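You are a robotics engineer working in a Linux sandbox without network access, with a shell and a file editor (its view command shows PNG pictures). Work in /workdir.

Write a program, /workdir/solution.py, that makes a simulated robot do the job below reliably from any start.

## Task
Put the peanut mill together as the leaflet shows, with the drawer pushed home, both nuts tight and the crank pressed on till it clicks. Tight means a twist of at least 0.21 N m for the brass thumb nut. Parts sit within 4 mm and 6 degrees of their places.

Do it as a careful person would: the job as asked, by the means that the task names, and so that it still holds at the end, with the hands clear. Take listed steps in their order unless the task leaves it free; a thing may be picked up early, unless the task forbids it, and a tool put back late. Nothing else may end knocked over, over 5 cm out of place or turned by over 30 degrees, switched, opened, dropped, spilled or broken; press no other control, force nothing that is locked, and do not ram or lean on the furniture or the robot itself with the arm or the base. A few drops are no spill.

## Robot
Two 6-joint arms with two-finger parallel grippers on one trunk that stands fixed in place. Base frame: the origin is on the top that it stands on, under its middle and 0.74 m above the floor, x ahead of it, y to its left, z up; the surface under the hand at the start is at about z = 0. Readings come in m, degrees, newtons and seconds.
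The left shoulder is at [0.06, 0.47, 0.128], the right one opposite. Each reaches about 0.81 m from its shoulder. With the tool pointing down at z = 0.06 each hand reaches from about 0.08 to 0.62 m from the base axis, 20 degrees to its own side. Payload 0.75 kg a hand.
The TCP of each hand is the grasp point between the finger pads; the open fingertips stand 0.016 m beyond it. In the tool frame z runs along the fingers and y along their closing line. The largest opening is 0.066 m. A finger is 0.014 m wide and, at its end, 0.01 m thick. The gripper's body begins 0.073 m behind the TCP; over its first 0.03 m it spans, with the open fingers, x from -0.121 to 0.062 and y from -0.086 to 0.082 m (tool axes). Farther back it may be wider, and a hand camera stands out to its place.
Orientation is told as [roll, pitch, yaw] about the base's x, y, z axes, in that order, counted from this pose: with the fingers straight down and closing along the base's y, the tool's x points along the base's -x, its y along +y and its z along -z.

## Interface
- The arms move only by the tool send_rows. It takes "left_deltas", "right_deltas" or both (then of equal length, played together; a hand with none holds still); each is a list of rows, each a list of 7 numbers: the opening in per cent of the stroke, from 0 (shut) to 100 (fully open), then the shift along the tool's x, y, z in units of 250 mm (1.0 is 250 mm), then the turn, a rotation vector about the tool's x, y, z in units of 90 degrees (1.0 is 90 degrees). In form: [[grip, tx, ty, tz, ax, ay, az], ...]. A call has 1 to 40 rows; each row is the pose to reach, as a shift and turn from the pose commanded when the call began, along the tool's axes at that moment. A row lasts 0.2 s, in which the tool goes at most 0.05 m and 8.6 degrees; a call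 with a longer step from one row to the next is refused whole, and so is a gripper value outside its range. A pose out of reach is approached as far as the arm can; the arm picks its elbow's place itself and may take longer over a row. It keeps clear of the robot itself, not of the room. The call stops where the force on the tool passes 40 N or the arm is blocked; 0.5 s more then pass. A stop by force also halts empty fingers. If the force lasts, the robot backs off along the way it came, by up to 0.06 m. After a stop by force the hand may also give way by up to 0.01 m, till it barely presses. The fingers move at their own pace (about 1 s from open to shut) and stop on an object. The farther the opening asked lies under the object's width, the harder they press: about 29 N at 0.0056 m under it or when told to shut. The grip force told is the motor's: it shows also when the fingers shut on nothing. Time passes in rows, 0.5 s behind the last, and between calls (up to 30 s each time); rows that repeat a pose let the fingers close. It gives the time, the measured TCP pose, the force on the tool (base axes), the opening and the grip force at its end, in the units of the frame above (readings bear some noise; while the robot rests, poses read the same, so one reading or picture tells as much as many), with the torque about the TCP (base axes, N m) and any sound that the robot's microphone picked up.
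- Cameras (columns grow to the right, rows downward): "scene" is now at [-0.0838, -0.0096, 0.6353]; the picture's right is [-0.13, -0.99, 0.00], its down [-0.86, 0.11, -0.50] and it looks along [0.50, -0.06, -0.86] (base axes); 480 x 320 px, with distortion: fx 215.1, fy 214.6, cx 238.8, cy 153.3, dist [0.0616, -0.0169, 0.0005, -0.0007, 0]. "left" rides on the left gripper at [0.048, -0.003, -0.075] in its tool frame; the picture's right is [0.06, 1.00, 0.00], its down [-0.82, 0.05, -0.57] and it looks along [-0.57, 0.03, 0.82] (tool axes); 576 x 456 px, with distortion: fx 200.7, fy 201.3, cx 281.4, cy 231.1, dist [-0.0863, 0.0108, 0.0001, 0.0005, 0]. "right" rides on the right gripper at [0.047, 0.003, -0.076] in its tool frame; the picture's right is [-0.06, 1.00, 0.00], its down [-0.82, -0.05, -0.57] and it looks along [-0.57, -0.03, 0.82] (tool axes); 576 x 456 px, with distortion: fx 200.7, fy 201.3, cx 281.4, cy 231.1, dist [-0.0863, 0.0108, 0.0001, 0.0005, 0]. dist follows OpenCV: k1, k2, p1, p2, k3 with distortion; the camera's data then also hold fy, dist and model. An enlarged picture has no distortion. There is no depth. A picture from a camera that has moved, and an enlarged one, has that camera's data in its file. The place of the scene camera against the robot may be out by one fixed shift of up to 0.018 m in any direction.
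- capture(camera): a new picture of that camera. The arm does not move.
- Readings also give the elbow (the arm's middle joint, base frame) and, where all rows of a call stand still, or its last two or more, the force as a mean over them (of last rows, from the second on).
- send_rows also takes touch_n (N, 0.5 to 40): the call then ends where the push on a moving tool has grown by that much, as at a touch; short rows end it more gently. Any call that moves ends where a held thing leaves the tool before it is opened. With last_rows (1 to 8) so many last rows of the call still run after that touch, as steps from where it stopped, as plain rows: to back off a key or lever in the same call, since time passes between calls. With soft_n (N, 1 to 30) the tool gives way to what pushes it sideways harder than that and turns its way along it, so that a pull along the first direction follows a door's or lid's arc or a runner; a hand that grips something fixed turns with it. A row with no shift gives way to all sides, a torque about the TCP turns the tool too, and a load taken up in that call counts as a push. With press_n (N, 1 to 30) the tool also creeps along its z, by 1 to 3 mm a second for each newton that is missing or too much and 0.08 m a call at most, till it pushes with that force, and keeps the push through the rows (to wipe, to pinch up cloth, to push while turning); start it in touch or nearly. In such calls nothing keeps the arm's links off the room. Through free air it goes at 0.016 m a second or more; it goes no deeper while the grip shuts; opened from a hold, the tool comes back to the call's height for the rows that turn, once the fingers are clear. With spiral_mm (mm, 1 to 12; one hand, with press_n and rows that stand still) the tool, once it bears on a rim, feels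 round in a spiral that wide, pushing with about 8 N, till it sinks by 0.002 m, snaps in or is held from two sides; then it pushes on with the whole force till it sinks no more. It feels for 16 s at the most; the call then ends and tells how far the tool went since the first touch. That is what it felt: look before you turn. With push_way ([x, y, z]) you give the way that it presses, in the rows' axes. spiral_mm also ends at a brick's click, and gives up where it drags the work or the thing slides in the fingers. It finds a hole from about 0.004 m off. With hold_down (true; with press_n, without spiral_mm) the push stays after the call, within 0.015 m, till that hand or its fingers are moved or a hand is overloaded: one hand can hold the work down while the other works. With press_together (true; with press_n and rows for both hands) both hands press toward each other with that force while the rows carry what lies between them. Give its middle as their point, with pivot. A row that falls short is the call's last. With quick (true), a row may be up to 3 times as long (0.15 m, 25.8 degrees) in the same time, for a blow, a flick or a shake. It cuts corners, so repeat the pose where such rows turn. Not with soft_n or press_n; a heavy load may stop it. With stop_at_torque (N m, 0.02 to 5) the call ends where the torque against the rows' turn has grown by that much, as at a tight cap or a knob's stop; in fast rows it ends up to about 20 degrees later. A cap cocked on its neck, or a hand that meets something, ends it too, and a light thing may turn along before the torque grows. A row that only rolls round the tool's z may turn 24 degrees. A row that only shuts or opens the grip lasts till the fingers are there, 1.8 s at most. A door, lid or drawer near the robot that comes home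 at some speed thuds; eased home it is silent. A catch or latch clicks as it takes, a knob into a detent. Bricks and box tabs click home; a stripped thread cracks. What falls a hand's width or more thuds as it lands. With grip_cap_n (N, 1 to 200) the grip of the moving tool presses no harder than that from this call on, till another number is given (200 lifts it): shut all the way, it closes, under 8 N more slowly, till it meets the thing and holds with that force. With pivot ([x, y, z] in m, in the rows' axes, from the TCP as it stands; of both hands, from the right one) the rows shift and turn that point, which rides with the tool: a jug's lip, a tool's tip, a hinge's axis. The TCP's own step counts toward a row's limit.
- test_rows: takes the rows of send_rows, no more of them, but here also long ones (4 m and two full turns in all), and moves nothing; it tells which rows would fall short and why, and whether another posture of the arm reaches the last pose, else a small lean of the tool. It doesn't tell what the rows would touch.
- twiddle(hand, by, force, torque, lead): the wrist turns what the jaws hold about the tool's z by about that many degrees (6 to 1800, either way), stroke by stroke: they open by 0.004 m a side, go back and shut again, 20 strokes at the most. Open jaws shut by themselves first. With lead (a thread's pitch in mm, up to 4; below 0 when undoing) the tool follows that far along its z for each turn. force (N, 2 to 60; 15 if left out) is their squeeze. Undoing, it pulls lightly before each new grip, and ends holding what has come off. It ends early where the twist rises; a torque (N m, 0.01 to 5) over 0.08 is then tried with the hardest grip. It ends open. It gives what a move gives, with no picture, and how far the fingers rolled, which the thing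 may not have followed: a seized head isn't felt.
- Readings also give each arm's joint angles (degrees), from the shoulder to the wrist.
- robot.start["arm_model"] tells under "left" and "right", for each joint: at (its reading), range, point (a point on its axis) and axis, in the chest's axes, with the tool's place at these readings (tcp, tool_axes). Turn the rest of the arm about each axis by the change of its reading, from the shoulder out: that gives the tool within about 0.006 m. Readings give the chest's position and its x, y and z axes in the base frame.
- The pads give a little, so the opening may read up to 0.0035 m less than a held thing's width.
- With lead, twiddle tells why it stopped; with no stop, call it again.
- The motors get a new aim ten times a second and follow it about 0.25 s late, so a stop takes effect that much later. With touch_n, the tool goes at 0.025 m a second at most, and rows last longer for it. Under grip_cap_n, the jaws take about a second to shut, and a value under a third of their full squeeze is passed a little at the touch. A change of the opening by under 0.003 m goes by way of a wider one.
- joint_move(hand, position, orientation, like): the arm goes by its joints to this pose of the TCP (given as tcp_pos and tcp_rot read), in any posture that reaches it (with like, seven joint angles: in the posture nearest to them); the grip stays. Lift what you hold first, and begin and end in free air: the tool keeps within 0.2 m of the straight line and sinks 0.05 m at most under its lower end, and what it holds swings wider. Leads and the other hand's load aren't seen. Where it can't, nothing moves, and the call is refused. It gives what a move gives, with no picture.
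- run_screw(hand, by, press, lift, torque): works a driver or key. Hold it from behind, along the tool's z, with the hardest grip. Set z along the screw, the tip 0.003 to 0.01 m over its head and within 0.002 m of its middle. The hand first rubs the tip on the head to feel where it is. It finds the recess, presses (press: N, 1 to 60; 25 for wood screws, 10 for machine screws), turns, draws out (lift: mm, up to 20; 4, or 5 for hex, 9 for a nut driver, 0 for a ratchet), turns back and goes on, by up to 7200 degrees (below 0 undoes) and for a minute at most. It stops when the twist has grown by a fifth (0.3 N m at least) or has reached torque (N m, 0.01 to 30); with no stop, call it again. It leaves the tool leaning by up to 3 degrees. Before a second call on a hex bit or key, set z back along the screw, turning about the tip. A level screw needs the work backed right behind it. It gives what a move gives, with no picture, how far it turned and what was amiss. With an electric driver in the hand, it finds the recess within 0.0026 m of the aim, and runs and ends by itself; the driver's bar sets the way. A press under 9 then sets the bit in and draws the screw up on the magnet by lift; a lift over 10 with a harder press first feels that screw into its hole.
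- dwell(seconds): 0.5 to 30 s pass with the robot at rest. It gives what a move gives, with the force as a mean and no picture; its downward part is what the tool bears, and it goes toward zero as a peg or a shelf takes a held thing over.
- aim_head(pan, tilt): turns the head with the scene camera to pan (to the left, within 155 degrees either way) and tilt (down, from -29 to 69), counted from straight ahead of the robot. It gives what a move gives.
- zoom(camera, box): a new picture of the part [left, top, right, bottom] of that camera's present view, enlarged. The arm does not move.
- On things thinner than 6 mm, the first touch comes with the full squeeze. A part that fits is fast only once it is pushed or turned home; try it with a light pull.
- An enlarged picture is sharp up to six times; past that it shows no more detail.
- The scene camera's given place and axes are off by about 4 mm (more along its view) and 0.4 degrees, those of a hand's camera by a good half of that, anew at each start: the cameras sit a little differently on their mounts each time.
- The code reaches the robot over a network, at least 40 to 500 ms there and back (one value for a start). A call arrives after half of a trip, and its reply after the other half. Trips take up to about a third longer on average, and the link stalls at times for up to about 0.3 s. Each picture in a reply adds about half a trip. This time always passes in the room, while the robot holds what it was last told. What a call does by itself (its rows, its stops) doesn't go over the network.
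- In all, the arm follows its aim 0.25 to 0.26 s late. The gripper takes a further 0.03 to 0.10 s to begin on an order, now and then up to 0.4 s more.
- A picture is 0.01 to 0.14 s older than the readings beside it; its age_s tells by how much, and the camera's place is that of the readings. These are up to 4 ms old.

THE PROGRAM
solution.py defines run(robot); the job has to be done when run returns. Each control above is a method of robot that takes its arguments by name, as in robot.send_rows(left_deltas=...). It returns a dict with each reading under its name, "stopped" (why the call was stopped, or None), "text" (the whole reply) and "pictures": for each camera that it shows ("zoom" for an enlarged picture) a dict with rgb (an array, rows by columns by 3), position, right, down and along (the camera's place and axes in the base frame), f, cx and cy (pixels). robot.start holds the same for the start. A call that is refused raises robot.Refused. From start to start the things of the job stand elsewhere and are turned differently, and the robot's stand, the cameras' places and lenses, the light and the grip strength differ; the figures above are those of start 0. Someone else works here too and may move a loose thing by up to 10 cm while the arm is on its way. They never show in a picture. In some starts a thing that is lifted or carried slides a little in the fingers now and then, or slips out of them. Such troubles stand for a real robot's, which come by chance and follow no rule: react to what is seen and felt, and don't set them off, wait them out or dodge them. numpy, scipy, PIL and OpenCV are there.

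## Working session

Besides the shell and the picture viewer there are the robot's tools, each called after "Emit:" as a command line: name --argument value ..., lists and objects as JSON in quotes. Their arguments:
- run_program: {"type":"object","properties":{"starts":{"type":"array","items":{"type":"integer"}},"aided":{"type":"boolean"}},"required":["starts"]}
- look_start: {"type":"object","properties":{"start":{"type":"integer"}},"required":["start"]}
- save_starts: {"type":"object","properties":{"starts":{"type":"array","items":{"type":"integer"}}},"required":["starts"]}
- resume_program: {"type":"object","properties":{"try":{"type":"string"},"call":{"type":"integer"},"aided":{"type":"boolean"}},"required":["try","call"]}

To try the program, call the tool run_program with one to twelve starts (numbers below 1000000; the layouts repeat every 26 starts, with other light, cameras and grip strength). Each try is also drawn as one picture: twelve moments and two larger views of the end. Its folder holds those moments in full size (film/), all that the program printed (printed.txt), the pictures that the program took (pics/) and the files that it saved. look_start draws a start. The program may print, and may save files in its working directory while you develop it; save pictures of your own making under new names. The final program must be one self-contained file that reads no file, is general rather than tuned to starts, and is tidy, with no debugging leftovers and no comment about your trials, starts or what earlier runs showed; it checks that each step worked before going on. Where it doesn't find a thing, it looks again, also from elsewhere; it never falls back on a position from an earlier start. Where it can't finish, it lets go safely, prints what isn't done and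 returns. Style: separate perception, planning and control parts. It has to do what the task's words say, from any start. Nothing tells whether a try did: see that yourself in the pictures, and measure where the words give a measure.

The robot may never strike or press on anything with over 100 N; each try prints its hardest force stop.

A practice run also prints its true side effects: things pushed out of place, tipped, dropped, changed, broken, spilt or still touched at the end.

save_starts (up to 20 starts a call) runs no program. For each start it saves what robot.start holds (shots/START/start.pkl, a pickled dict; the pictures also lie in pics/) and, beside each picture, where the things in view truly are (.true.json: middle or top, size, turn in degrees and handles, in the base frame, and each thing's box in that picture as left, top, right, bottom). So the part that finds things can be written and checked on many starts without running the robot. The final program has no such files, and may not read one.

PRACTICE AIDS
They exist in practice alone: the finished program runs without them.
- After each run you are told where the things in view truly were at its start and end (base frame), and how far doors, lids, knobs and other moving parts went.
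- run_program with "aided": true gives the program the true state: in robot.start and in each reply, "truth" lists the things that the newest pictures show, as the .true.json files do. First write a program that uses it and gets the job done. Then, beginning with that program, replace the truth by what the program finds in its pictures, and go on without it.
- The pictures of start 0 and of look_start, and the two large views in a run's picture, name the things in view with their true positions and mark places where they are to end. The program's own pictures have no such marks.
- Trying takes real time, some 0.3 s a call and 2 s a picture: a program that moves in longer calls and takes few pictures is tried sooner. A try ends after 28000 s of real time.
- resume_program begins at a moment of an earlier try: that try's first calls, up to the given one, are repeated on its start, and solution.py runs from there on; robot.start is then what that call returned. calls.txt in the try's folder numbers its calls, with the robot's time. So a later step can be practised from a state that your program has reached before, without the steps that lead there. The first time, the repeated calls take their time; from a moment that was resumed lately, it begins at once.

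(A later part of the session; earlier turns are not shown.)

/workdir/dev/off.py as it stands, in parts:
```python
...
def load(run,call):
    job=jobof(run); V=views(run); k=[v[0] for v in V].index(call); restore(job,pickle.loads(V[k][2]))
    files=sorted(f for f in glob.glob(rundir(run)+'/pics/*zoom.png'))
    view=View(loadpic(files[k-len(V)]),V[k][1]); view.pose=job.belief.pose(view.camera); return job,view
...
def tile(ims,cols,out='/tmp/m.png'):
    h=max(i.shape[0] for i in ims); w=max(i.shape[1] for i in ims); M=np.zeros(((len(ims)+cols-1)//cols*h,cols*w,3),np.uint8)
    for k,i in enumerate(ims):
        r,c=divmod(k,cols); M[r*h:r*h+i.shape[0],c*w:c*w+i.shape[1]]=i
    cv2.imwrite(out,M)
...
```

```bash
cd /workdir; for s in 2 4; do echo == $s; grep -a '!!!\|DROP\|apart\|righting\|out of reach\|Error' runs/046_start$s/log.txt | cut -c1-220; done
```

```text
== 2
[20 76s] DROP drawer from [108. 255.  37.]
[20 76s] !!! trouble in fit_drawer : injected drop
[31 112s]  apart drawer [143. 263.  24.] 0.76/8
[31 112s] DROP believed drawer [142. 258.  31.] 9 48s
[32 112s] DROP true [([143.0, 257.0, 34.0], -88.0, 9)]
[93 276s] DROP ring from [  59. -160.  135.]
[93 276s] !!! trouble in stack : injected drop
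[104 317s]  apart ring [  59. -163.   15.] 0.88/0 0.87/0 0.87/0 0.86/0 0.86/0 0.86/0 0.58/28 0.53/24 0.39/21
[104 317s] DROP believed ring [  60. -163.   14.] 0 75s
[105 317s] DROP true [([61.0, -165.0, 15.0], -87.0, 0)]
[136 421s] DROP spindle from [ 181. -230.  103.]
[136 421s] !!! trouble in stack : injected drop
[159 523s]  apart spindle [ 207. -298.   21.] 0.95/91 0.93/90 0.92/92 0.92/91 0.88/96 0.79/87 0.62/93 0.60/94 0.60/96 0.52/99 0.45/125 0.41/122 0.41/105 0.38/28 0.33/21
[160 523s] DROP fallen spindle [ 212. -299.   19.] 91 [([217.0, -305.0, 19.0], -150.0, 92)]
[161 523s]  righting right [   4.    5.  142.   44.   65. -148.] [118.   8. 119. -40.  82. -45.] [  49.7 -168.7    3.2] [0.  0.  0.5]
[185 676s]  apart spindle [  49. -169.   63.] 0.90/0
[185 676s] DROP believed spindle [  50. -168.   62.] 0 364s
[186 676s] DROP true [([49.0, -170.0, 63.0], -68.0, 0)]
[224 780s] DROP hopper from [ 249. -229.  131.]
[224 780s] !!! trouble in stack : injected drop
[234 840s]  apart hopper [ 248. -230.   34.] 0.89/0 0.39/17 0.38/21 0.38/58 0.36/49 0.35/46 0.34/45 0.34/47 0.34/34 0.32/63 0.32/31 0.31/64 0.24/46 0.21/60
[234 840s] DROP believed hopper [ 250. -230.   32.] 0 114s
[235 840s] DROP true [([250.0, -233.0, 32.0], -89.0, 0)]
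[275 992s] DROP near nut from [ 57. 258.  44.]
[275 992s] !!! trouble in fit_nut : injected drop
[286 1036s]  apart near nut [ 57. 257.  13.] 0.72/3 0.64/163 0.49/99 0.48/92 0.48/82 0.46/77 0.45/89 0.45/86 0.43/83 0.42/95 0.42/78 0.42/81 0.40/91 0.38/93 0.38/90 0.38/85
[286 1036s] DROP believed near nut [ 58. 256.   9.] 2 70s
[287 1036s] DROP true [([31.0, 335.0, 13.0], -86.0, 0), ([59.0, 255.0, 13.0], -89.0, 0)]
[321 1176s] DROP far nut from [ 28. 336. 128.]
[321 1176s] !!! trouble in put_down : injected drop
[321 1176s] !!! trouble in hand_over : injected drop
[321 1176s] !!! trouble in fit_nut : injected drop
[332 1217s]  apart far nut [ 10. 356.  13.] 0.49/179 0.42/1 0.27/89 0.24/85 0.22/91 0.22/77 0.22/88 0.22/87 0.21/89 0.20/92 0.18/90 0.18/87 0.17/89 0.15/91 0.14/87 0.13/89
[335 1239s]  apart far nut [340. 151.  18.] 0.13/90 0.12/86 0.12/179 0.09/86 0.08/91 0.07/89 0.07/86 0.07/96 0.06/5 0.06/90 0.06/90 0.06/89 0.05/90 0.05/88 0.04/85 0.02/89
[338 1259s] DROP believed far nut [  9. 350.  13.] 0 135s
[339 1259s] DROP true [([12.0, 352.0, 13.0], -132.0, 180), ([267.0, 116.0, 117.0], -156.0, 0)]
[344 1292s] !!! trouble in lift : the far nut is not where it was
[344 1292s] !!! trouble in hand_over : the far nut is not where it was
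[344 1292s] !!! trouble in fit_nut : the far nut is not where it was
[351 1305s] DROP believed far nut [  9. 350.  13.] 0 7s
[352 1305s] DROP true [([12.0, 352.0, 13.0], -132.0, 180), ([267.0, 116.0, 117.0], -156.0, 0)]
[357 1329s] !!! trouble in lift : the far nut is not where it was
[357 1329s] !!! trouble in hand_over : the far nut is not where it was
[357 1329s] !!! trouble in fit_nut : the far nut is not where it was
[368 1373s]  apart far nut [ 10. 356.  13.] 0.50/179 0.36/2 0.27/88 0.24/101 0.23/89 0.22/86 0.22/92 0.19/90 0.19/89 0.19/86 0.19/87 0.18/86 0.18/90 0.16/82 0.16/89 0.08/90
[371 1393s]  apart far nut [340. 151.  18.] 0.15/85 0.12/90 0.11/86 0.08/90 0.07/90 0.07/90 0.06/179 0.05/87 0.05/91 0.05/91 0.04/87 0.04/88 0.03/87 0.03/0 0.03/91 0.02/91
[374 1418s] DROP believed far nut [  9. 350.  13.] 0 115s
[375 1418s] DROP true [([12.0, 352.0, 13.0], -132.0, 180), ([267.0, 116.0, 117.0], -156.0, 0)]
[378 1445s] !!! trouble in lift : the far nut is not where it was
[378 1445s] !!! trouble in hand_over : the far nut is not where it was
[378 1445s] !!! trouble in fit_nut : the far nut is not where it was
[385 1460s] DROP believed far nut [  9. 350.  13.] 0 7s
[386 1460s] DROP true [([12.0, 352.0, 13.0], -132.0, 180), ([267.0, 116.0, 117.0], -156.0, 0)]
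[391 1484s] !!! trouble in lift : the far nut is not where it was
[391 1484s] !!! trouble in hand_over : the far nut is not where it was
[391 1484s] !!! trouble in fit_nut : the far nut is not where it was
[398 1498s] DROP believed far nut [  9. 350.  13.] 0 7s
[399 1498s] DROP true [([12.0, 352.0, 13.0], -132.0, 180), ([267.0, 116.0, 117.0], -156.0, 0)]
[402 1518s] !!! trouble in lift : the far nut is not where it was
[402 1518s] !!! trouble in hand_over : the far nut is not where it was
[402 1518s] !!! trouble in fit_nut : the far nut is not where it was
[413 1561s]  apart far nut [ 10. 356.  13.] 0.51/179 0.38/3 0.30/87 0.24/81 0.23/100 0.22/90 0.22/83 0.22/89 0.21/89 0.21/92 0.19/91 0.19/89 0.18/90 0.17/90 0.13/91 0.08/90
[416 1582s]  apart far nut [340. 151.  18.] 0.12/90 0.12/86 0.08/86 0.07/87 0.07/179 0.07/88 0.06/90 0.06/91 0.05/88 0.05/90 0.05/90 0.04/91 0.04/91 0.04/1 0.03/92 0.02/91
[419 1599s] DROP believed far nut [  9. 350.  13.] 0 97s
[420 1599s] DROP true [([12.0, 352.0, 13.0], -132.0, 180), ([267.0, 116.0, 117.0], -156.0, 0)]
[423 1622s] !!! trouble in lift : the far nut is not where it was
[423 1622s] !!! trouble in hand_over : the far nut is not where it was
[423 1622s] !!! trouble in fit_nut : the far nut is not where it was
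== 4
[20 68s] DROP drawer from [206. 313. 137.]
[20 68s] !!! trouble in fit_drawer : injected drop
[31 97s]  apart drawer [237. 314.  27.] 0.86/1
[31 97s] DROP believed drawer [239. 317.  25.] 1 48s
[32 97s] DROP true [([236.0, 317.0, 27.0], -83.0, 0)]
[97 240s] DROP ring from [  74. -146.  136.]
[97 240s] !!! trouble in stack : injected drop
[108 274s]  apart ring [  73. -143.   15.] 0.85/0 0.85/0 0.84/0 0.84/0 0.83/0 0.62/27 0.54/25 0.44/20 0.40/45
[108 274s] DROP believed ring [  73. -143.   14.] 0 68s
[109 274s] DROP true [([72.0, -144.0, 15.0], -77.0, 0)]
[140 360s] DROP spindle from [ 195. -169.  102.]
[140 360s] !!! trouble in stack : injected drop
[151 412s]  apart spindle [ 198. -160.   61.] 0.82/3
[151 412s] DROP believed spindle [ 193. -162.   68.] 0 88s
[152 412s] DROP true [([189.0, -166.0, 73.0], -127.0, 0)]
[189 497s] DROP hopper from [ 262. -211.  208.]
[189 497s] !!! trouble in stack : injected drop
[199 554s]  apart hopper [ 258. -217.   35.] 0.81/0 0.38/58 0.37/60 0.37/60 0.36/46 0.36/50 0.36/52 0.35/55 0.32/56 0.31/42 0.30/54 0.28/65 0.28/57 0.27/45 0.23/74 0.20/46
[199 554s] DROP believed hopper [ 261. -219.   32.] 0 120s
[200 554s] DROP true [([258.0, -221.0, 32.0], -86.0, 0)]
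[240 684s] DROP near nut from [170. 230.  79.]
[240 684s] !!! trouble in fit_nut : injected drop
[264 758s]  apart near nut [ -3. -88.  18.] 0.68/89 0.60/90 0.48/90 0.39/4 0.37/99 0.35/174 0.33/95 0.31/94 0.31/89 0.31/93 0.30/101 0.29/80 0.28/87 0.26/93 0.25/83 0.09/91
[265 758s] DROP fallen near nut [  0. -90.  15.] 89 [([124.0, 338.0, 13.0], -84.0, 0), ([-2.0, -91.0, 14.0], -97.0, 90)]
[266 758s]  righting right [ 88.  16. 114.  26.  52.  79.] [ 42.  15. 114.  17.  65.  40.] [ 272.1 -212.9   17.8] [-122.3    7.   124.9]
[272 826s]     send_rows {} right hand out of reach, approached as far as the arm can: row 5 (row 5: the arm would meet the robot's body; short by 0.005 m and 0.0 degrees) 
[272 826s] !!! trouble in lift : the right arm fell short
[272 826s] !!! trouble in stand_up : the right arm fell short
[273 826s] DROP true [([124.0, 338.0, 13.0], -84.0, 0), ([-2.0, -91.0, 14.0], -97.0, 90)]
[273 826s] !!! trouble in recover : the right arm fell short
[276 828s] !!! trouble in recover : the right arm was stopped: stopped in row 2 (right hand): the arm was blocked (hand on the robot's body); the commanded pose is now the measured one
[279 830s]     send_rows {} right hand out of reach, approached as far as the arm can: row 1 (row 1: the arm would meet the robot's body; short by 0.02 m and 1.0 degrees) / stops so far: 2 / stopped in row 1 (right hand)
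[279 830s] !!! trouble in recover : the right arm was stopped: stopped in row 1 (right hand): the arm was blocked (hand on the robot's body); the commanded pose is now the measured one
[282 832s]     send_rows {} right hand out of reach, approached as far as the arm can: row 1 (row 1: the arm would meet the robot's body; short by 0.014 m and 1.0 degrees) / stops so far: 2 
[282 832s] !!! trouble in recover : the right arm fell short
[285 834s]     send_rows {} right hand out of reach, approached as far as the arm can: row 1 (row 1: the arm would meet the robot's body; short by 0.028 m and 2.0 degrees) / stops so far: 2 
[285 834s] !!! trouble in recover : the right arm fell short
[288 836s]     send_rows {} right hand out of reach, approached as far as the arm can: row 1 (row 1: the arm would meet the robot's body; short by 0.027 m and 2.0 degrees) / stops so far: 2 
[288 836s] !!! trouble in recover : the right arm fell short
[289 837s]     send_rows {} right hand out of reach, approached as far as the arm can: row 1 (row 1: the arm would meet the robot's body; short by 0.022 m and 2.0 degrees) / stops so far: 2 
```

```bash
cd /workdir; tail -1 runs/046_start2/log.txt; tail -1 runs/046_start4/log.txt; ./lg 046_start2 326 345 | grep -av "body OK\|checkpoint"; ls runs/046_start2 | tr '\n' ' ' | cut -c1-1500
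```

```text
[425 1632s] real time 2399
[289 837s] real time 1364
[326 1188s] move l 20.0 to [300 400 240] err [-0.3 -0.9 -0.5] [-0.1 0 0.4] F [2 2 2] gap 12.0
[326 1188s] --- survey ['far nut']
[328 1188s] see scene cover FAIL 0.00/0 moved [0 0 -0] [0 0 -0] in mill [-65.3 -249.2 4.3] [0 0 9]
[328 1188s] see scene cover OK 0.98/223 moved [0 0 0] [0 0 0] in mill [-65.3 -249.2 4.3] [0 0 9]
[328 1188s] see scene crank FAIL 0.00/0 moved [0 0 -0] [0 0 0] in mill [-145.8 -315 4.5] [0 0 9.2]
[328 1188s] see scene crank OK 0.86/183 moved [0 0 0.1] [0 0 -0] in mill [-145.8 -315 4.6] [0 0 9.2]
[328 1188s] see scene far nut OK 0.88/55 moved [-0.4 -1.1 -0] [0 0 0] in mill [-290.1 270.1 4] [0 0 9]
[328 1188s] --- inspect ['far nut']
[330 1215s] move l 341.0 to [-21 287 208] err [0.2 0.8 -5.3] [1 -1.4 -0.1] F [1 2 -2] gap 65.6
[331 1217s] move l 12.7 to [-21 287 190] err [0.5 0.5 0.6] [-0.1 -0.1 0.4] F [-2 -2 2] gap 65.6
[332 1217s] apart far nut [10 356 13] 0.49/179 0.42/1 0.27/89 0.24/85 0.22/91 0.22/77 0.22/88 0.22/87 0.21/89 0.20/92 0.18/90 0.18/87 0.17/89 0.15/91 0.14/87 0.13/89
[333 1237s] move l 332.2 to [300 197 208] err [2 2.8 3.9] [-0.3 -0.5 -0.1] F [-3 3 -2] gap 65.6
[334 1239s] move l 22.1 to [300 197 190] err [1.8 -0.8 0.7] [-0.4 0 0.1] F [0 0 1] gap 65.6
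[335 1239s] apart far nut [340 151 18] 0.13/90 0.12/86 0.12/179 0.09/86 0.08/91 0.07/89 0.07/86 0.07/96 0.06/5 0.06/90 0.06/90 0.06/89 0.05/90 0.05/88 0.04/85 0.02/89
[336 1257s] move l 214.6 to [300 400 258] err [-0.6 -2.3 2.7] [-0.8 -0.6 -0.1] F [-1 -1 -3] gap 65.6
[337 1259s] move l 20.8 to [300 400 240] err [0.6 1.7 -0.3] [-0.2 0 -0.1] F [0 0 3] gap 65.6
[338 1259s] DROP believed far nut [9 350 13] 0 135s
[339 1259s] DROP true [([12.0, 352.0, 13.0], -132.0, 180), ([267.0, 116.0, 117.0], -156.0, 0)]
[339 1259s] --- lift ['left', 'far nut']
[340 1285s] move l 345.2 to [-1 332 87] err [2 1 -2.9] [0.8 -1 0.4] F [2 4 0] gap 44.1
[341 1287s] move l 15.2 to [-1 332 69] err [0 0.6 -0.4] [0.2 0 -0.2] F [0 0 2] gap 44.1
[342 1287s] see left far nut OK 0.28/63 0.50/70 moved [3.9 3.7 -0.3] [0 0 0] in mill [-287 274.1 3.8] [0 0 9]
[343 1292s] move l 19.4 to [6 342 52] err [1.1 -0.3 -0.2] [0.1 0 0.2] F [0 -1 2] gap 44.1
[344 1292s] see left far nut FAIL 0.28/66 0.27/66 moved [0 0 -0] [0 0 -0] in mill [-287 274.1 3.8] [0 0 9]
[344 1292s] !!! trouble in lift : the far nut is not where it was
[344 1292s] !!! trouble in hand_over : the far nut is not where it was
[344 1292s] !!! trouble in fit_nut : the far nut is not where it was
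[345 1292s] truth {'name': 'brass thumb nut', 'centre': [0.012, 0.352, 0.013], 'yaw': -132.0, 'tilt': 180, 'foot_top_z': [0.004, 0.022]}
[345 1292s] truth {'name': 'brass thumb nut', 'centre': [0.267, 0.116, 0.117], 'yaw': -156.0, 'tilt': 0, 'foot_top_z': [0.108, 0.126]}
calls.txt ck105.bin ck123.bin ck136.bin ck160.bin ck186.bin ck2.bin ck20.bin ck211.bin ck224.bin ck235.bin ck261.bin ck275.bin ck287.bin ck307.bin ck32.bin ck321.bin ck339.bin ck344.bin ck352.bin ck357.bin ck375.bin ck378.bin ck386.bin ck391.bin ck399.bin ck4.bin ck402.bin ck420.bin ck425.bin ck62.bin ck74.bin ck76.bin ck93.bin film film.png log.txt pics printed.txt solution.py suspects104.pkl suspects159.pkl suspects185.pkl suspects234.pkl suspects286.pkl suspects31.pkl suspects332.pkl suspects335.pkl suspects368.pkl suspects371.pkl suspects413.pkl suspects416.pkl v001.jpg v002.jpg v007.jpg v010.jpg v012.jpg v026.jpg v027.jpg v031.jpg v035.jpg v037.jpg v043.jpg v044.jpg v046.jpg v047.jpg v053.jpg v054.jpg v058.jpg v059.jpg v066.jpg v074.jpg v079.jpg v082.jpg v084.jpg v099.jpg v100.jpg v104.jpg v108.jpg v110.jpg v116.jpg v118.jpg v120.jpg v123.jpg v126.jpg v128.jpg v142.jpg v143.jpg v153.jpg v159.jpg v164.jpg v166.jpg v172.jpg v180.jpg v181.jpg v185.jpg v189.jpg v191.jpg v198.jpg v201.jpg v203.jpg v208.jpg v211.jpg v214.jpg v216.jpg v229.jpg v230.jpg v234.jpg v238.jpg v240.jpg v247.jpg v248.jpg v251.jpg v252.jpg v254.jpg v255.jpg v257.jpg v258.jpg v261.jpg v266.jpg v268.jpg v281.jpg v282.jpg v286.jpg v290.jpg v292.jpg v301.jpg v303.jpg v305.jpg v310.jpg v312.jpg v327.jpg v328.jpg v342.jpg v344.jpg v350.jpg v351.jpg v355.jpg v357.jpg v363.jpg v364.jpg v378.jpg v384.jpg v385.jpg v389.jpg v391.jpg v397.jpg v398.jpg v402.jpg v408.jpg v409.jpg v423.jpg views.pkl 
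```

```bash
cd /workdir; ./lg 046_start4 262 290 260| grep -av "body OK\|checkpoint"; cat dev/shapes.py; cat dev/off.py
```

```text
[262 756s] move r 362.5 to [7 -148 208] err [-1.9 1.2 -2.5] [-0.5 -1.3 -0.2] F [2 -4 -3] gap 65.8
[263 758s] move r 15.7 to [7 -148 190] err [0.9 -1.3 -0.7] [0 -0.3 -0] F [-2 6 2] gap 65.8
[264 758s] see right near nut OK 0.68/101 moved [0 0.3 -0.5] [0 -0.1 0.3] in mill [-217.6 -176.4 15.1] [-123.4 4.5 126.3]
[264 758s] apart near nut [-3 -88 18] 0.68/89 0.60/90 0.48/90 0.39/4 0.37/99 0.35/174 0.33/95 0.31/94 0.31/89 0.31/93 0.30/101 0.29/80 0.28/87 0.26/93 0.25/83 0.09/91
[265 758s] DROP fallen near nut [0 -90 15] 89 [([124.0, 338.0, 13.0], -84.0, 0), ([-2.0, -91.0, 14.0], -97.0, 90)]
[266 758s] righting right [88 16 114 26 52 79] [42 15 114 17 65 40] [272.1 -212.9 17.8] [-122.3 7 124.9]
[266 758s] --- lift ['right', 'near nut']
[267 816s] move r 79.9 to [18 -93 245] err [1.2 0.3 1.3] [0.5 0.2 0.6] F [-1 -6 -4] gap 46.0
[268 821s] move r 181.3 to [18 -93 65] err [1 -0.8 0.1] [0.3 -0.2 -0.5] F [0 1 2] gap 46.0
[269 821s] see right near nut OK 0.86/64 moved [-1 0.4 -0.5] [0 -0.1 -0.1] in mill [-218.3 -176 14.6] [-123.5 4.6 126.2]
[270 824s] move r 19.4 to [11 -92 48] err [2.5 0.9 -0.9] [-0.3 0.2 -0.3] F [0 0 2] gap 46.0
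[271 824s] see right near nut OK 0.86/84 moved [-0.3 -0.2 -0.3] [0 0 -0] in mill [-218.4 -176 14.4] [-123.5 4.6 126.2]
[272 826s] send_rows {} right hand out of reach, approached as far as the arm can: row 5 (row 5: the arm would meet the robot's body; short by 0.005 m and 0.0 degrees) 
[272 826s] move r T 27.2 to [2 -91 22] err [6.1 2.3 10.2] [-0.3 0.1 -0.5] F [-1 1 1] gap 46.0
[272 826s] !!! trouble in lift : the right arm fell short
[272 826s] !!! trouble in stand_up : the right arm fell short
[273 826s] DROP true [([124.0, 338.0, 13.0], -84.0, 0), ([-2.0, -91.0, 14.0], -97.0, 90)]
[273 826s] !!! trouble in recover : the right arm fell short
[274 826s] truth {'name': 'brass thumb nut', 'centre': [0.124, 0.338, 0.013], 'yaw': -84.0, 'tilt': 0, 'foot_top_z': [0.004, 0.022]}
[274 826s] truth {'name': 'brass thumb nut', 'centre': [-0.002, -0.091, 0.014], 'yaw': -97.0, 'tilt': 90, 'foot_top_z': [-0.004, 0.031]}
[275 827s] grip r 58 gap 57.3 force 0.1
[276 828s] send_rows {} stops so far: 1 / stopped in row 2 (right hand): the arm was blocked (hand on the robot's body); the commanded pose is now the measured one 
[276 828s] move r 30.0 to [18 -92 60] err [-10.7 -0.4 -27.8] [-0.4 0.1 0.2] F [0 -1 -0] gap 58.0
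[276 828s] !!! trouble in recover : the right arm was stopped: stopped in row 2 (right hand): the arm was blocked (hand on the robot's body); the commanded pose is now the measured one
[277 828s] truth {'name': 'brass thumb nut', 'centre': [0.124, 0.338, 0.013], 'yaw': -84.0, 'tilt': 0, 'foot_top_z': [0.004, 0.022]}
[277 828s] truth {'name': 'brass thumb nut', 'centre': [-0.002, -0.091, 0.014], 'yaw': -97.0, 'tilt': 90, 'foot_top_z': [-0.004, 0.031]}
[278 829s] send_rows {} stops so far: 1 
[278 829s] grip r 66 gap 64.4 force 0.0
[279 830s] send_rows {} right hand out of reach, approached as far as the arm can: row 1 (row 1: the arm would meet the robot's body; short by 0.02 m and 1.0 degrees) / stops so far: 2 / stopped in row 1 (right hand): the arm was blocked (hand on the robot's b
[279 830s] move r 30.0 to [17 -95 59] err [-10.4 -1.4 -28.2] [-0.4 0 0.1] F [0 -3 2] gap 64.9
[279 830s] !!! trouble in recover : the right arm was stopped: stopped in row 1 (right hand): the arm was blocked (hand on the robot's body); the commanded pose is now the measured one
[280 830s] truth {'name': 'brass thumb nut', 'centre': [0.124, 0.338, 0.013], 'yaw': -84.0, 'tilt': 0, 'foot_top_z': [0.004, 0.022]}
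[280 830s] truth {'name': 'brass thumb nut', 'centre': [-0.002, -0.091, 0.014], 'yaw': -97.0, 'tilt': 90, 'foot_top_z': [-0.004, 0.031]}
[281 831s] send_rows {} stops so far: 2 
[281 831s] grip r 66 gap 65.5 force 0.0
[282 832s] send_rows {} right hand out of reach, approached as far as the arm can: row 1 (row 1: the arm would meet the robot's body; short by 0.014 m and 1.0 degrees) / stops so far: 2 
[282 832s] move r 30.0 to [17 -96 59] err [-10.6 0.8 -23.4] [-0.2 0.2 -0] F [0 0 -3] gap 66.0
[282 832s] !!! trouble in recover : the right arm fell short
[283 832s] truth {'name': 'brass thumb nut', 'centre': [0.124, 0.338, 0.013], 'yaw': -84.0, 'tilt': 0, 'foot_top_z': [0.004, 0.022]}
[283 832s] truth {'name': 'brass thumb nut', 'centre': [-0.002, -0.091, 0.014], 'yaw': -97.0, 'tilt': 90, 'foot_top_z': [-0.004, 0.031]}
[284 833s] send_rows {} stops so far: 2 
[284 833s] grip r 66 gap 66.0 force 0.2
[285 834s] send_rows {} right hand out of reach, approached as far as the arm can: row 1 (row 1: the arm would meet the robot's body; short by 0.028 m and 2.0 degrees) / stops so far: 2 
[285 834s] move r 30.0 to [17 -95 65] err [-10.4 0.4 -27.9] [0 0 0] F [0 0 -3] gap 66.0
[285 834s] !!! trouble in recover : the right arm fell short
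[286 834s] truth {'name': 'brass thumb nut', 'centre': [0.124, 0.338, 0.013], 'yaw': -84.0, 'tilt': 0, 'foot_top_z': [0.004, 0.022]}
[286 834s] truth {'name': 'brass thumb nut', 'centre': [-0.002, -0.091, 0.014], 'yaw': -97.0, 'tilt': 90, 'foot_top_z': [-0.004, 0.031]}
[287 835s] send_rows {} stops so far: 2 
[287 835s] grip r 66 gap 66.0 force 0.0
[288 836s] send_rows {} right hand out of reach, approached as far as the arm can: row 1 (row 1: the arm would meet the robot's body; short by 0.027 m and 2.0 degrees) / stops so far: 2 
[288 836s] move r 30.0 to [18 -95 65] err [-10.3 0.1 -27.9] [0.1 0 -0] F [-1 0 -3] gap 66.0
[288 836s] !!! trouble in recover : the right arm fell short
[288 836s] --- clear_away []
[289 837s] send_rows {} right hand out of reach, approached as far as the arm can: row 1 (row 1: the arm would meet the robot's body; short by 0.022 m and 2.0 degrees) / stops so far: 2 
[289 837s] move r 452.6 to [300 -360 258] err [-292.8 265.4 -220.7] [-5.2 20 -31.7] F [0 1 -2] gap 66.0
[289 837s] real time 1364
# ----------------------------------------------------------------------------
# Perception: the shapes of the mill's parts (mm)
# ----------------------------------------------------------------------------
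# The mill's frame lies on the table under the centre pin; the drawer goes in along +x.
STUD_Y = 82.0
BODY = [box((-89.4, 69.2), (-109.4, 109.4), (2, 13.3), IRON),
        box((-55, 56.9), (-98, 98), (60.8, 73.8), WALNUT),
        Lathe([(34, 74.2), (34, 81.1), (28.8, 81.1), (28.8, 74.2)], IRON),
        Lathe([(4, 74), (4, 123), (2, 125.2), (0, 125.2)], CHROME, rims=(1,), sides=(0,))]
for side in (-1, 1):
    BODY += [box((-54.1, 54.3), (side * 42, side * 96), (13.3, 60.8), WALNUT),
             Lathe([(9.85, 74.2), (9.85, 96), (0, 96)], IRON, (0, side * STUD_Y, 0)),
             Lathe([(4, 96), (4, 108), (3, 110), (0, 110)], CHROME, (0, side * STUD_Y, 0), rims=(1, 2), sides=(0,))]

# A part's frame lies in the middle of its underside; the drawer's lies at the back of its front board.
ALONG_MINUS_X = np.array([[0, 0, -1], [0, 1, 0], [1, 0, 0]])
DRAWER = [box((-7.6, 0), (-47, 47), (0, 45), BEECH),
          box((0, 97), (36.6, 40), (0, 39.7), BEECH), box((0, 97), (-40, -36.6), (0, 39.7), BEECH),
          box((93.6, 97), (-40, 40), (0, 39.7), BEECH), box((0, 97), (-39, 39), (0, 3), BEECH, tracked=False),
          box((0, 3.4), (-39, 39), (0, 39.7), BEECH, tracked=False),
          Lathe([(4.7, 0), (4.7, 10.7), (9.6, 14.5), (9.6, 23), (8.1, 24.5), (0, 24.5)], BRASS, (-7.6, 0, 26.2),
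                ALONG_MINUS_X, rims=(2, 3))]
RING = [Lathe([(28, 0), (28, 22), (19.4, 22), (19.4, 0), (28, 0)], IRON, rims=(0, 1, 2), sides=(0,))]
SPINDLE = [Lathe([(0, 0), (17.3, 0), (17.3, 4), (9, 26), (9, 102), (6, 102), (6, 116.5), (4.5, 118), (0, 118)],
                 CHROME, rims=(1, 4, 6), sides=(2, 3, 5))]
HOPPER = [box((-28, 28), (-95, 95), (0, 4), STEEL),
          Lathe([(23.1, 4), (45, 44.8), (45, 54.8), (42, 54.8), (42, 44.8), (20.2, 4.1), (0, 4.1)], STEEL,
                rims=(2, 3, 5), sides=(0, 1))]
HOPPER += [Lathe([(4.9, 4), (4.9, 4.1), (0, 4.1)], UNKNOWN, (0, side * 82, 0), rims=(1,), sides=())
           for side in (-1, 1)]
COVER = [Lathe([(10, 0), (41, 0), (41, 6), (47, 6), (47, 10), (15, 10), (15, 26), (10, 26), (10, 0)], RED,
               rims=(3, 4, 5, 6, 7), sides=(3, 5))]
NUT = [Lathe([(4.5, 0), (9, 0), (9, 6.3), (13.6, 6.3), (13.6, 18), (4.5, 18), (4.5, 0)], BRASS,
             rims=(0, 1, 3, 4, 5), sides=(1, 3))]
CRANK = [Lathe([(0, 0), (12.9, 0), (12.9, 19.3), (11.9, 20.3), (0, 20.3)], IRON, rims=(1, 2), sides=(1,)),
         box((-7.4, 7.4), (-77.5, 0), (13.8, 19.5), IRON),
         Lathe([(5.7, 19.5), (7.3, 28.8), (13, 42), (12.7, 49), (10, 53), (0, 54)], WALNUT, (0, -70.2, 0),
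               rims=(2, 3, 4), sides=(0, 1, 2))]


@dataclass
class Shape:
    """A part's solids and what a search needs.

    That is a round mark on it, the turn after which it looks the same, and the attitudes that a fall may leave it in.
    """
    solids: list
    mark: list
    mark_at: np.ndarray
    period: int
    stands_at: float = 4 * MM
    falls_to: tuple = ()


def tilted(axis, tilts, step):
    """The attitudes with those tilts about the part's axis, turned all round in steps."""
    return tuple(about(EZ, yaw) @ about(axis, tilt) for tilt in tilts for yaw in range(0, 360, step))


COLLAR_MARK = [BODY[2], box((-50, 50), (-50, 50), (60.8, 73.8), WALNUT, tracked=False)]
KNOB_MARK = [Lathe([(0, 18), (8, 18), (9.5, 23), (9.5, 29), (8, 34), (0, 35)], BRASS, rims=(2, 3), sides=())]
NUT_SHAPE = Shape(NUT, NUT, vec(0, 0, 0), 0, falls_to=tilted(EY, [90], 24) + tilted(EY, [180], 360))
SHAPES = {"body": Shape(BODY, COLLAR_MARK, vec(0, 0, 0), 360, 0.0),
          "drawer": Shape(DRAWER, KNOB_MARK, vec(-26 * MM, 0, 0), 360),
          "ring": Shape(RING, RING, vec(0, 0, 0), 0, falls_to=tilted(EY, [22], 45)),
          "spindle": Shape(SPINDLE, SPINDLE, vec(0, 0, 0), 0, falls_to=tilted(EY, [92], 10)),
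          "hopper": Shape(HOPPER, HOPPER[1:2], vec(0, 0, 0), 180, falls_to=tilted(EX, [30], 12)),
          "near nut": NUT_SHAPE,
          "far nut": NUT_SHAPE,
          "cover": Shape(COVER, COVER, vec(0, 0, 0), 0, falls_to=tilted(EY, [25, 50], 30)),
          "crank": Shape(CRANK, CRANK[:1], vec(0, 0, 0), 360, falls_to=tilted(EY, [-85, 85], 15))}


def fingertips(gap):
    """The outlines of a hand's fingers as its own camera sees them, in the tool's frame."""
    corners = [(-1.75, 0.3, 16.8), (7.9, 0.3, 16.8), (-1.75, 3.6, 16.8), (7.9, 3.6, 16.8),
               (-11.1, 2.3, -15), (14.8, 2.3, -15), (-11.1, 15.5, -15), (14.8, 15.5, -15)]
    return [Block([(x, side * (gap / MM / 2 + y), z) for x, y, z in corners], IRON, [(0, 1), (0, 4), (3, 7)])
            for side in (-1, 1)]


def gripper(gap):
    """The room that a hand takes up, in the tool's frame; the two fingers come first."""
    slices = [((-3, 9), (-0.3, 4.6), 17.5), ((-13, 16.5), (1.3, 17), -15), ((-28, 28), (4, 30), -48),
              ((-21, 21), (6, 30), -70)]
    fingers = [Block([(x, side * (gap / MM / 2 + y), z) for xs, ys, z in slices for x in xs for y in ys], FINGER)
               for side in (-1, 1)]
    return fingers + HAND_BODY


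PINCH = vec(2.5, 0, 9) * MM
HAND_BODY = [box((-21, 21), (-86, 86), (-100, -70), FINGER), box((21, 58), (-22, 22), (-105, -66), FINGER),
             box((-45, -21), (-25, 25), (-130, -80), FINGER), box((-121, -45), (-28, 28), (-135, -86), FINGER),
             box((-35, 35), (-35, 35), (-220, -100), FINGER)]

# The robot's fixed parts: the camera's pole at the origin and the foot of an arm under its shoulder.
POLE = [Lathe([(48, 0), (48, 43), (44, 45), (44, 57), (32, 60), (32, 102), (20, 104), (20, 300)], FINGER)]
ARM_FOOT = [Lathe([(115, 0), (115, 15), (70, 20), (70, 85), (55, 90), (55, 170)], FINGER)]

# The rough shapes of a hand and of a foot that the robot itself keeps apart.
HAND_GUARD = [box((-24, 21), (-55, 55), (-110, -36), FINGER)]
FOOT_GUARD = [Lathe([(115, 0), (115, 114), (52, 114), (52, 170)], FINGER)]
"""offline replay: from off import *; job,view=load(run,call)"""
import pickle,zlib,glob,json,os,sys,time,types
MODS='head geo mat solids shapes edges search belief sight kin plan parts link arm job'.split()
for _m in MODS: exec(compile(open(f'/workdir/dev/{_m}.py').read(),_m,'exec'))
np.set_printoptions(suppress=True,precision=2,linewidth=190)
def loadpic(path):
    p=json.load(open(path[:-4]+'.json')); p['rgb']=cv2.imread(path)[:,:,::-1].copy()
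    for k in ('position','right','down','along'): p[k]=np.array(p[k])
    return p
def restore(job,s):
    b=job.belief; b.x,b.P,b.slots,b.parent,b.angles=s['x'].copy(),s['P'].copy(),s['slots'],s['parent'],s['angles']; b.nominal={k:Pose(*v) for k,v in s['nominal'].items()}
    job.link.readings={**job.link.readings,**{h+'_finger_gap':g for h,g in s['gaps'].items()}}; vars(job).update(s['extra'])
def rundir(run): return glob.glob('/workdir/runs/%03d_*'%run)[0] if isinstance(run,int) else '/workdir/runs/'+run
def jobof(run,ck=None):
    d=rundir(run); st,s=pickle.loads(zlib.decompress(open(d+'/ck%d.bin'%ck if ck else glob.glob(d+'/ck*.bin')[0],'rb').read()))
    job=Job(types.SimpleNamespace(start=st)); restore(job,s); return job
def views(run): return pickle.load(open(rundir(run)+'/views.pkl','rb'))
def load(run,call):
    job=jobof(run); V=views(run); k=[v[0] for v in V].index(call); restore(job,pickle.loads(V[k][2]))
    files=sorted(f for f in glob.glob(rundir(run)+'/pics/*zoom.png'))
    view=View(loadpic(files[k-len(V)]),V[k][1]); view.pose=job.belief.pose(view.camera); return job,view
def draw(view,things,others=(),scale=1.5,img=None,col=(0,255,0)):
    if img is None: img=cv2.resize(view.rgb[:,:,::-1].copy(),None,fx=scale,fy=scale,interpolation=cv2.INTER_CUBIC)
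    for t in things:
        o=Outline(view,t,[x for x in list(things)+list(others) if x is not t])
        if len(o):
            for p in (o.in_picture(t.pose)[0]+.5)*scale-.5: cv2.circle(img,(int(p[0]*16),int(p[1]*16)),14,col,-1,cv2.LINE_AA,4)
    return img
def tile(ims,cols,out='/tmp/m.png'):
    h=max(i.shape[0] for i in ims); w=max(i.shape[1] for i in ims); M=np.zeros(((len(ims)+cols-1)//cols*h,cols*w,3),np.uint8)
    for k,i in enumerate(ims):
        r,c=divmod(k,cols); M[r*h:r*h+i.shape[0],c*w:c*w+i.shape[1]]=i
    cv2.imwrite(out,M)
def s6(s): return '%s %s'%((s[:3]*1000).round(1),np.degrees(s[3:]).round(1))
def p6(P): return s6(np.r_[P.p,rotvec_of(P.R)])
```

```bash
cd /workdir; export OMP_NUM_THREADS=1 OPENBLAS_NUM_THREADS=1; cat > /tmp/a.py <<'E'
import sys; sys.path.insert(0,"/workdir/dev")
from off import *
ims=[]
for run,c in (('046_start2',332),('046_start2',342),('046_start2',344),('046_start2',286)):
    job,v=load(run,c)
    ims.append(cv2.resize(v.rgb[:,:,::-1].copy(),None,fx=1,fy=1))
tile(ims,2)
E
python3 /tmp/a.py; cat dev/edges.py
```

```text
# ----------------------------------------------------------------------------
# Perception: fitting the outlines of known shapes to pictures
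# ----------------------------------------------------------------------------
PIXEL_ORIGIN = -0.5
EDGE_STEP = 0.08
EDGE_NOISE = 2.5


class View:
    """A picture with its camera; `pose` takes camera axes (right, down, along) to the working frame."""

    def __init__(self, picture, camera=None):
        self.rgb = np.asarray(picture["rgb"])[:, :, :3]
        self.camera = camera
        axes = np.c_[picture["right"], picture["down"], picture["along"]]
        self.pose = Pose(picture["position"], Rotation.from_matrix(axes).as_matrix())
        self.f = vec(picture["f"], picture.get("fy", picture["f"]))
        self.centre = vec(picture["cx"], picture["cy"])
        self.dist = np.array(picture.get("dist", np.zeros(5)), float)
        self.size = vec(self.rgb.shape[1], self.rgb.shape[0])
        self._blurred = {}

    def tones(self, sigma):
        """The blurred logarithm of the colours, in which edges do not depend on the light."""
        sigma = round(sigma, 1)
        if sigma not in self._blurred:
            smooth = cv2.GaussianBlur(self.rgb.astype(np.float32), (0, 0), sigma)
            self._blurred[sigma] = np.log(smooth + TONE_FLOOR)
        return self._blurred[sigma]

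    @cached_property
    def masks(self):
        return colour_masks(self.tones(1.0))

    def has_colour(self, uv, materials):
        """How well the picture has the materials' colours at these places."""
        column, row = np.moveaxis(np.clip(np.round(uv), 0, self.size - 1).astype(int), -1, 0)
        return self.masks[materials, row, column]

    def project(self, points):
        c = (np.asarray(points) - self.pose.p) @ self.pose.R
        xy = c[..., :2] / np.maximum(c[..., 2:], 1e-3)
        if self.dist.any():
            k1, k2, p1, p2 = self.dist[:4]
            x, y = xy[..., 0], xy[..., 1]
            r2 = np.minimum(x * x + y * y, 6.0)
            gain = 1 + k1 * r2 + k2 * r2 * r2
            xy = np.stack([x * gain + 2 * p1 * x * y + p2 * (r2 + 2 * x * x),
                           y * gain + p1 * (r2 + 2 * y * y) + 2 * p2 * x * y], -1)
        return xy * self.f + self.centre + PIXEL_ORIGIN

    def rays(self, uv):
        K = np.array([[self.f[0], 0, self.centre[0]], [0, self.f[1], self.centre[1]], [0, 0, 1]])
        points = (np.asarray(uv, float) - PIXEL_ORIGIN).reshape(-1, 1, 2)
        xy = cv2.undistortPoints(points, K, self.dist).reshape(-1, 2)
        return unit(np.c_[xy, np.ones(len(xy))] @ self.pose.R.T)

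    def shows(self, points, margin=3):
        uv = self.project(points)
        ahead = (np.asarray(points) - self.pose.p) @ self.pose.R[:, 2] > 0.015
        return ahead & np.all((uv > margin) & (uv < self.size - 1 - margin), -1)

    def sample(self, uv, sigma):
        shape = uv.shape[:-1]
        flat = uv.reshape(-1, 2).astype(np.float32)
        padded = np.zeros((-(-len(flat) // 1024) * 1024, 2), np.float32)
        padded[:len(flat)] = flat
        values = cv2.remap(self.tones(sigma), padded.reshape(-1, 1024, 2), None, cv2.INTER_LINEAR,
                           borderMode=cv2.BORDER_REPLICATE)
        return values.reshape(-1, 3)[:len(flat)].reshape(*shape, 3)


class Outline:
    """The edges of a thing that a view should show, each with the change of tone expected across it."""

    def __init__(self, view, thing, others=()):
        eye = view.pose.p
        pixel = max(np.linalg.norm(thing.pose.p - eye), 0.06) / view.f[0]
        spacing = np.clip(2.5 * MM / pixel, 2.5, 6.0)
        pieces = [piece for solid in thing.solids for piece in solid.outline(
            thing.pose.inv()(eye), lambda length: int(np.clip(length / (pixel * spacing), 3, 90)))]
        local = np.concatenate([p for p, _ in pieces])
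        tangents = np.concatenate([t for _, t in pieces])
        self.index = np.flatnonzero(view.shows(thing.pose(local)))
        local, tangents = local[self.index], tangents[self.index]
        points, along = thing.pose(local), tangents @ thing.pose.R.T
        sight = points - eye
        distance = np.linalg.norm(sight, axis=1)
        across = np.cross(unit(sight), along)
        broad = np.linalg.norm(across, axis=1) > 0.2
        across = unit(across) * (distance * 1.0 / view.f[0])[:, None]
        things = [thing, *others]
        depth_a, surface_a, material_a = cast(eye, unit(sight + across), things)
        depth_b, surface_b, material_b = cast(eye, unit(sight - across), things)
        near, far = np.minimum(depth_a, depth_b) - distance, np.maximum(depth_a, depth_b) - distance
        keep = (broad & (surface_a != surface_b) & (far > -2.5 * MM) & (np.abs(near) < 20 * MM)
                & (material_a != FINGER) & (material_b != FINGER))
        material_a, material_b = material_a[keep], material_b[keep]
        self.view, self.index = view, self.index[keep]
        self.local, self.tangents = local[keep], tangents[keep]
        self.across = across[keep] @ thing.pose.R
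        self.change = CONTRAST[material_a, material_b]
        self.signed = np.linalg.norm(self.change, axis=1) > 0
        self.weight = np.where(material_a == material_b, 0.4, 1.0)

    def __len__(self):
        return len(self.local)

    def in_picture(self, pose):
        """Pixel places and unit normals of the edge points for the thing at `pose`."""
        uv = self.view.project(pose(self.local))
        along = unit(self.view.project(pose(self.local + 1e-4 * self.tangents)) - uv)
        normal = np.c_[-along[:, 1], along[:, 0]]
        side = self.view.project(pose(self.local + self.across)) - uv
        return uv, normal * np.sign(np.sum(normal * side, 1))[:, None]

    def strength(self, step):
        """How well steps of tone (points, ..., 3) look like these edges."""
        extra = (slice(None),) + (None,) * (step.ndim - 2)
        size = np.linalg.norm(step, axis=-1)
        match = np.sum(step * self.change[extra], -1)
        return np.where(self.signed[extra], np.maximum(match, 0), size)

    def peaks(self, pose, reach, stride):
        """All edges that cross the normals within reach: the offsets (pixels) and strengths, zero between them."""
        uv, normal = self.in_picture(pose)
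        sigma = max(0.8, stride)
        offsets = np.arange(-reach - 2 * stride, reach + 2.01 * stride, stride)
        along = np.c_[-normal[:, 1], normal[:, 0]] * 1.5
        places = uv[:, None] + normal[:, None] * offsets[None, :, None]
        levels = np.exp(sum(self.view.sample(places + k * along[:, None], sigma) for k in (-1, 0, 1)) / 3)
        slope = (levels[:, 2:] - levels[:, :-2]) / (2 * stride) * max(sigma, 1.2) * 2.5
        steep = np.linalg.norm(slope, axis=2)
        left, middle, right = steep[:, :-2], steep[:, 1:-1], steep[:, 2:]
        value = self.strength(slope / levels[:, 1:-1])[:, 1:-1] * (middle >= left) * (middle >= right)
        bend = np.minimum(left - 2 * middle + right, -1e-6)
        return offsets[2:-2] + stride * np.clip(0.5 * (left - right) / bend, -0.5, 0.5), value

    def search(self, pose, reach):
        """The offset along each normal to the likeliest edge within reach, and its strength."""
        offsets, value = self.peaks(pose, reach, max(0.5, reach / 14))
        merit = value / (value + EDGE_STEP) * np.exp(-0.5 * (offsets / (0.8 * reach)) ** 2)
        pick = (np.arange(len(self)), merit.argmax(1))
        return offsets[pick], value[pick]

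    def jacobian(self, pose):
        """Change of the points' pixel places along their normals for each of the six nudges of the pose."""
        points, (uv, normal) = pose(self.local), self.in_picture(pose)
        shift = np.stack([np.sum((self.view.project(points + 1e-5 * axis) - uv) * normal, 1) for axis in np.eye(3)], 1)
        return np.c_[shift, np.cross(points - pose.p, shift)] / 1e-5


class Fit:
    """A fitted pose, the share of its edges that the pictures confirm, and its covariance."""

    def __init__(self, pose, support, count, covariance):
        self.pose, self.support, self.count, self.covariance = pose, support, count, covariance

    @property
    def merit(self):
        return self.support * (self.count >= 40)

    def beats(self, other, margin):
        """Whether this fit is clearly the better one, and not just because it hides most of the thing."""
        return self.support > other.support + margin and self.count > 0.6 * other.count


def certainty(value):
    return value ** 2 / (value ** 2 + EDGE_STEP ** 2)


def fit_pose(view, thing, prior, others, reaches, start=None):
    """Refine a thing's pose against the view; `prior` is the 6 x 6 covariance about thing.pose."""
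    pose = thing.pose if start is None else start
    stiffness = np.linalg.inv(prior)
    for reach in reaches:
        outline = Outline(view, thing.at(pose), others)
        if len(outline) < 3:
            return Fit(pose, 0.0, 0, prior)
        offsets, value = outline.search(pose, reach)
        J, weights = outline.jacobian(pose), outline.weight * certainty(value)
        step, drift = np.zeros(6), pose.minus(thing.pose)
        damping = stiffness * max(0, (reach / 3) ** 2 - 1)
        for scale in (1.0, 0.6, 0.4, 0.3, 0.25, 0.25):
            width = max(reach * scale, 0.6)
            w = weights / (1 + ((offsets - J @ step) / width) ** 2) ** 2 / EDGE_NOISE ** 2
            information = (J.T * w) @ J + stiffness
            step = np.linalg.solve(information + damping, J.T @ (w * offsets) - stiffness @ drift)
        pose = pose.nudged(step)
    support = np.sum(weights * (np.abs(offsets - J @ step) < 1.3)) / np.sum(outline.weight)
    return Fit(pose, support, len(outline), np.linalg.inv(information))


def spread(shift, lean, spin):
    """A pose covariance from deviations in mm (one or three) and degrees (about level axes and z)."""
    return np.diag(np.r_[np.ones(3) * shift * MM, np.radians([lean, lean, spin])] ** 2)


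def edge_scores(outline, pose, steps, blur, limit=160):
    """How well the picture shows the outline for each of the nudges `steps` of `pose`."""
    view = outline.view
    some = np.unique(np.linspace(0, len(outline) - 1, limit).astype(int))
    turns = Rotation.from_rotvec(steps[:, 3:]).as_matrix()
    origins = pose.p + steps[:, :3]
    arms, across = outline.local[some] @ pose.R.T, outline.across[some] @ pose.R.T
    points = np.einsum("kij,nj->nki", turns, arms) + origins
    uv = view.project(points)
    normal = unit(view.project(points + np.einsum("kij,nj->nki", turns, across)) - uv) * blur * 1.3
    step = view.sample(uv + normal, blur) - view.sample(uv - normal, blur)
    size = np.where(outline.signed[some, None], np.maximum(np.einsum("nkc,nc->nk", step, outline.change[some]), 0),
                    0.7 * np.linalg.norm(step, axis=2))
    return outline.weight[some] @ (size / (size + 2 * EDGE_STEP)) / outline.weight[some].sum()


def narrow_down(score, J, prior, pixels, middle):
    """The nudges that score best: drawn widely at first, then ever closer to the best ones so far."""
    random = np.random.default_rng(0)
    metric, stiffness = J.T @ J / len(J), np.linalg.inv(prior)
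    best, count = np.zeros((1, 6)), 1500
    while pixels > 1.0 or len(best) == 1:
        root = np.linalg.cholesky(np.linalg.inv(metric * 4 / pixels ** 2 + stiffness / 1.5))
        steps = np.r_[best, np.resize(best, (count, 6)) + random.standard_normal((count, 6)) @ root.T]
        scores = score(steps, pixels) - 0.002 * np.sum((steps - middle) @ stiffness * (steps - middle), 1)
        best, count, pixels = steps[np.argsort(-scores)[:40]], 800, 0.65 * pixels
    return best


def better_alignment(view, thing, prior, others, pose, reach=12, stride=0.5):
    """The pose near by at which the most points of the outline lie on some edge."""
    outline = Outline(view, thing.at(pose), others)
    if len(outline) < 8:
        return pose
    merit = (certainty(outline.peaks(pose, reach, stride)[1]) * outline.weight[:, None]).astype(np.float32)
    some = np.unique(np.linspace(0, len(outline) - 1, 400).astype(int))
    merit, J = np.pad(merit[some], ((0, 0), (8, 8))), outline.jacobian(pose)[some]

    def score(steps, pixels):
        width = max(0.9, pixels / 5) / stride
        soft = np.max([np.roll(merit, k, 1) * np.exp(-0.5 * (k / width) ** 2) for k in range(-7, 8)], 0)
        column = np.clip(np.round((J @ steps.T + reach) / stride).astype(int) + 8, 0, merit.shape[1] - 1)
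        return np.take_along_axis(soft, column, 1).sum(0) / outline.weight[some].sum()

    return pose.nudged(narrow_down(score, J, prior, 7.0, thing.pose.minus(pose))[0])


def hunt_pose(view, thing, prior, others):
    """Like fit_pose, for a pose that may be far out."""
    outline, start = Outline(view, thing, others), thing.pose
    if len(outline) < 8:
        return Fit(start, 0.0, 0, prior)
    J = outline.jacobian(start)
    pixels = np.sqrt(np.trace(J.T @ J @ prior) / len(J))
    starts = [start]
    if pixels > 4:
        steps = narrow_down(lambda steps, width: edge_scores(outline, start, steps, float(np.clip(width / 6, 1.5, 9))),
                            J, prior, 4 * pixels, 0.0)
        starts.append(fit_pose(view, thing, prior, others, (7, 4), start.nudged(steps[0])).pose)
    starts += [better_alignment(view, thing, prior, others, pose) for pose in starts]
    fits = [fit_pose(view, thing, prior, others, (4, 2), pose) for pose in starts]
    return fit_pose(view, thing, prior, others, (2, 2), max(fits, key=lambda fit: fit.support).pose)
```

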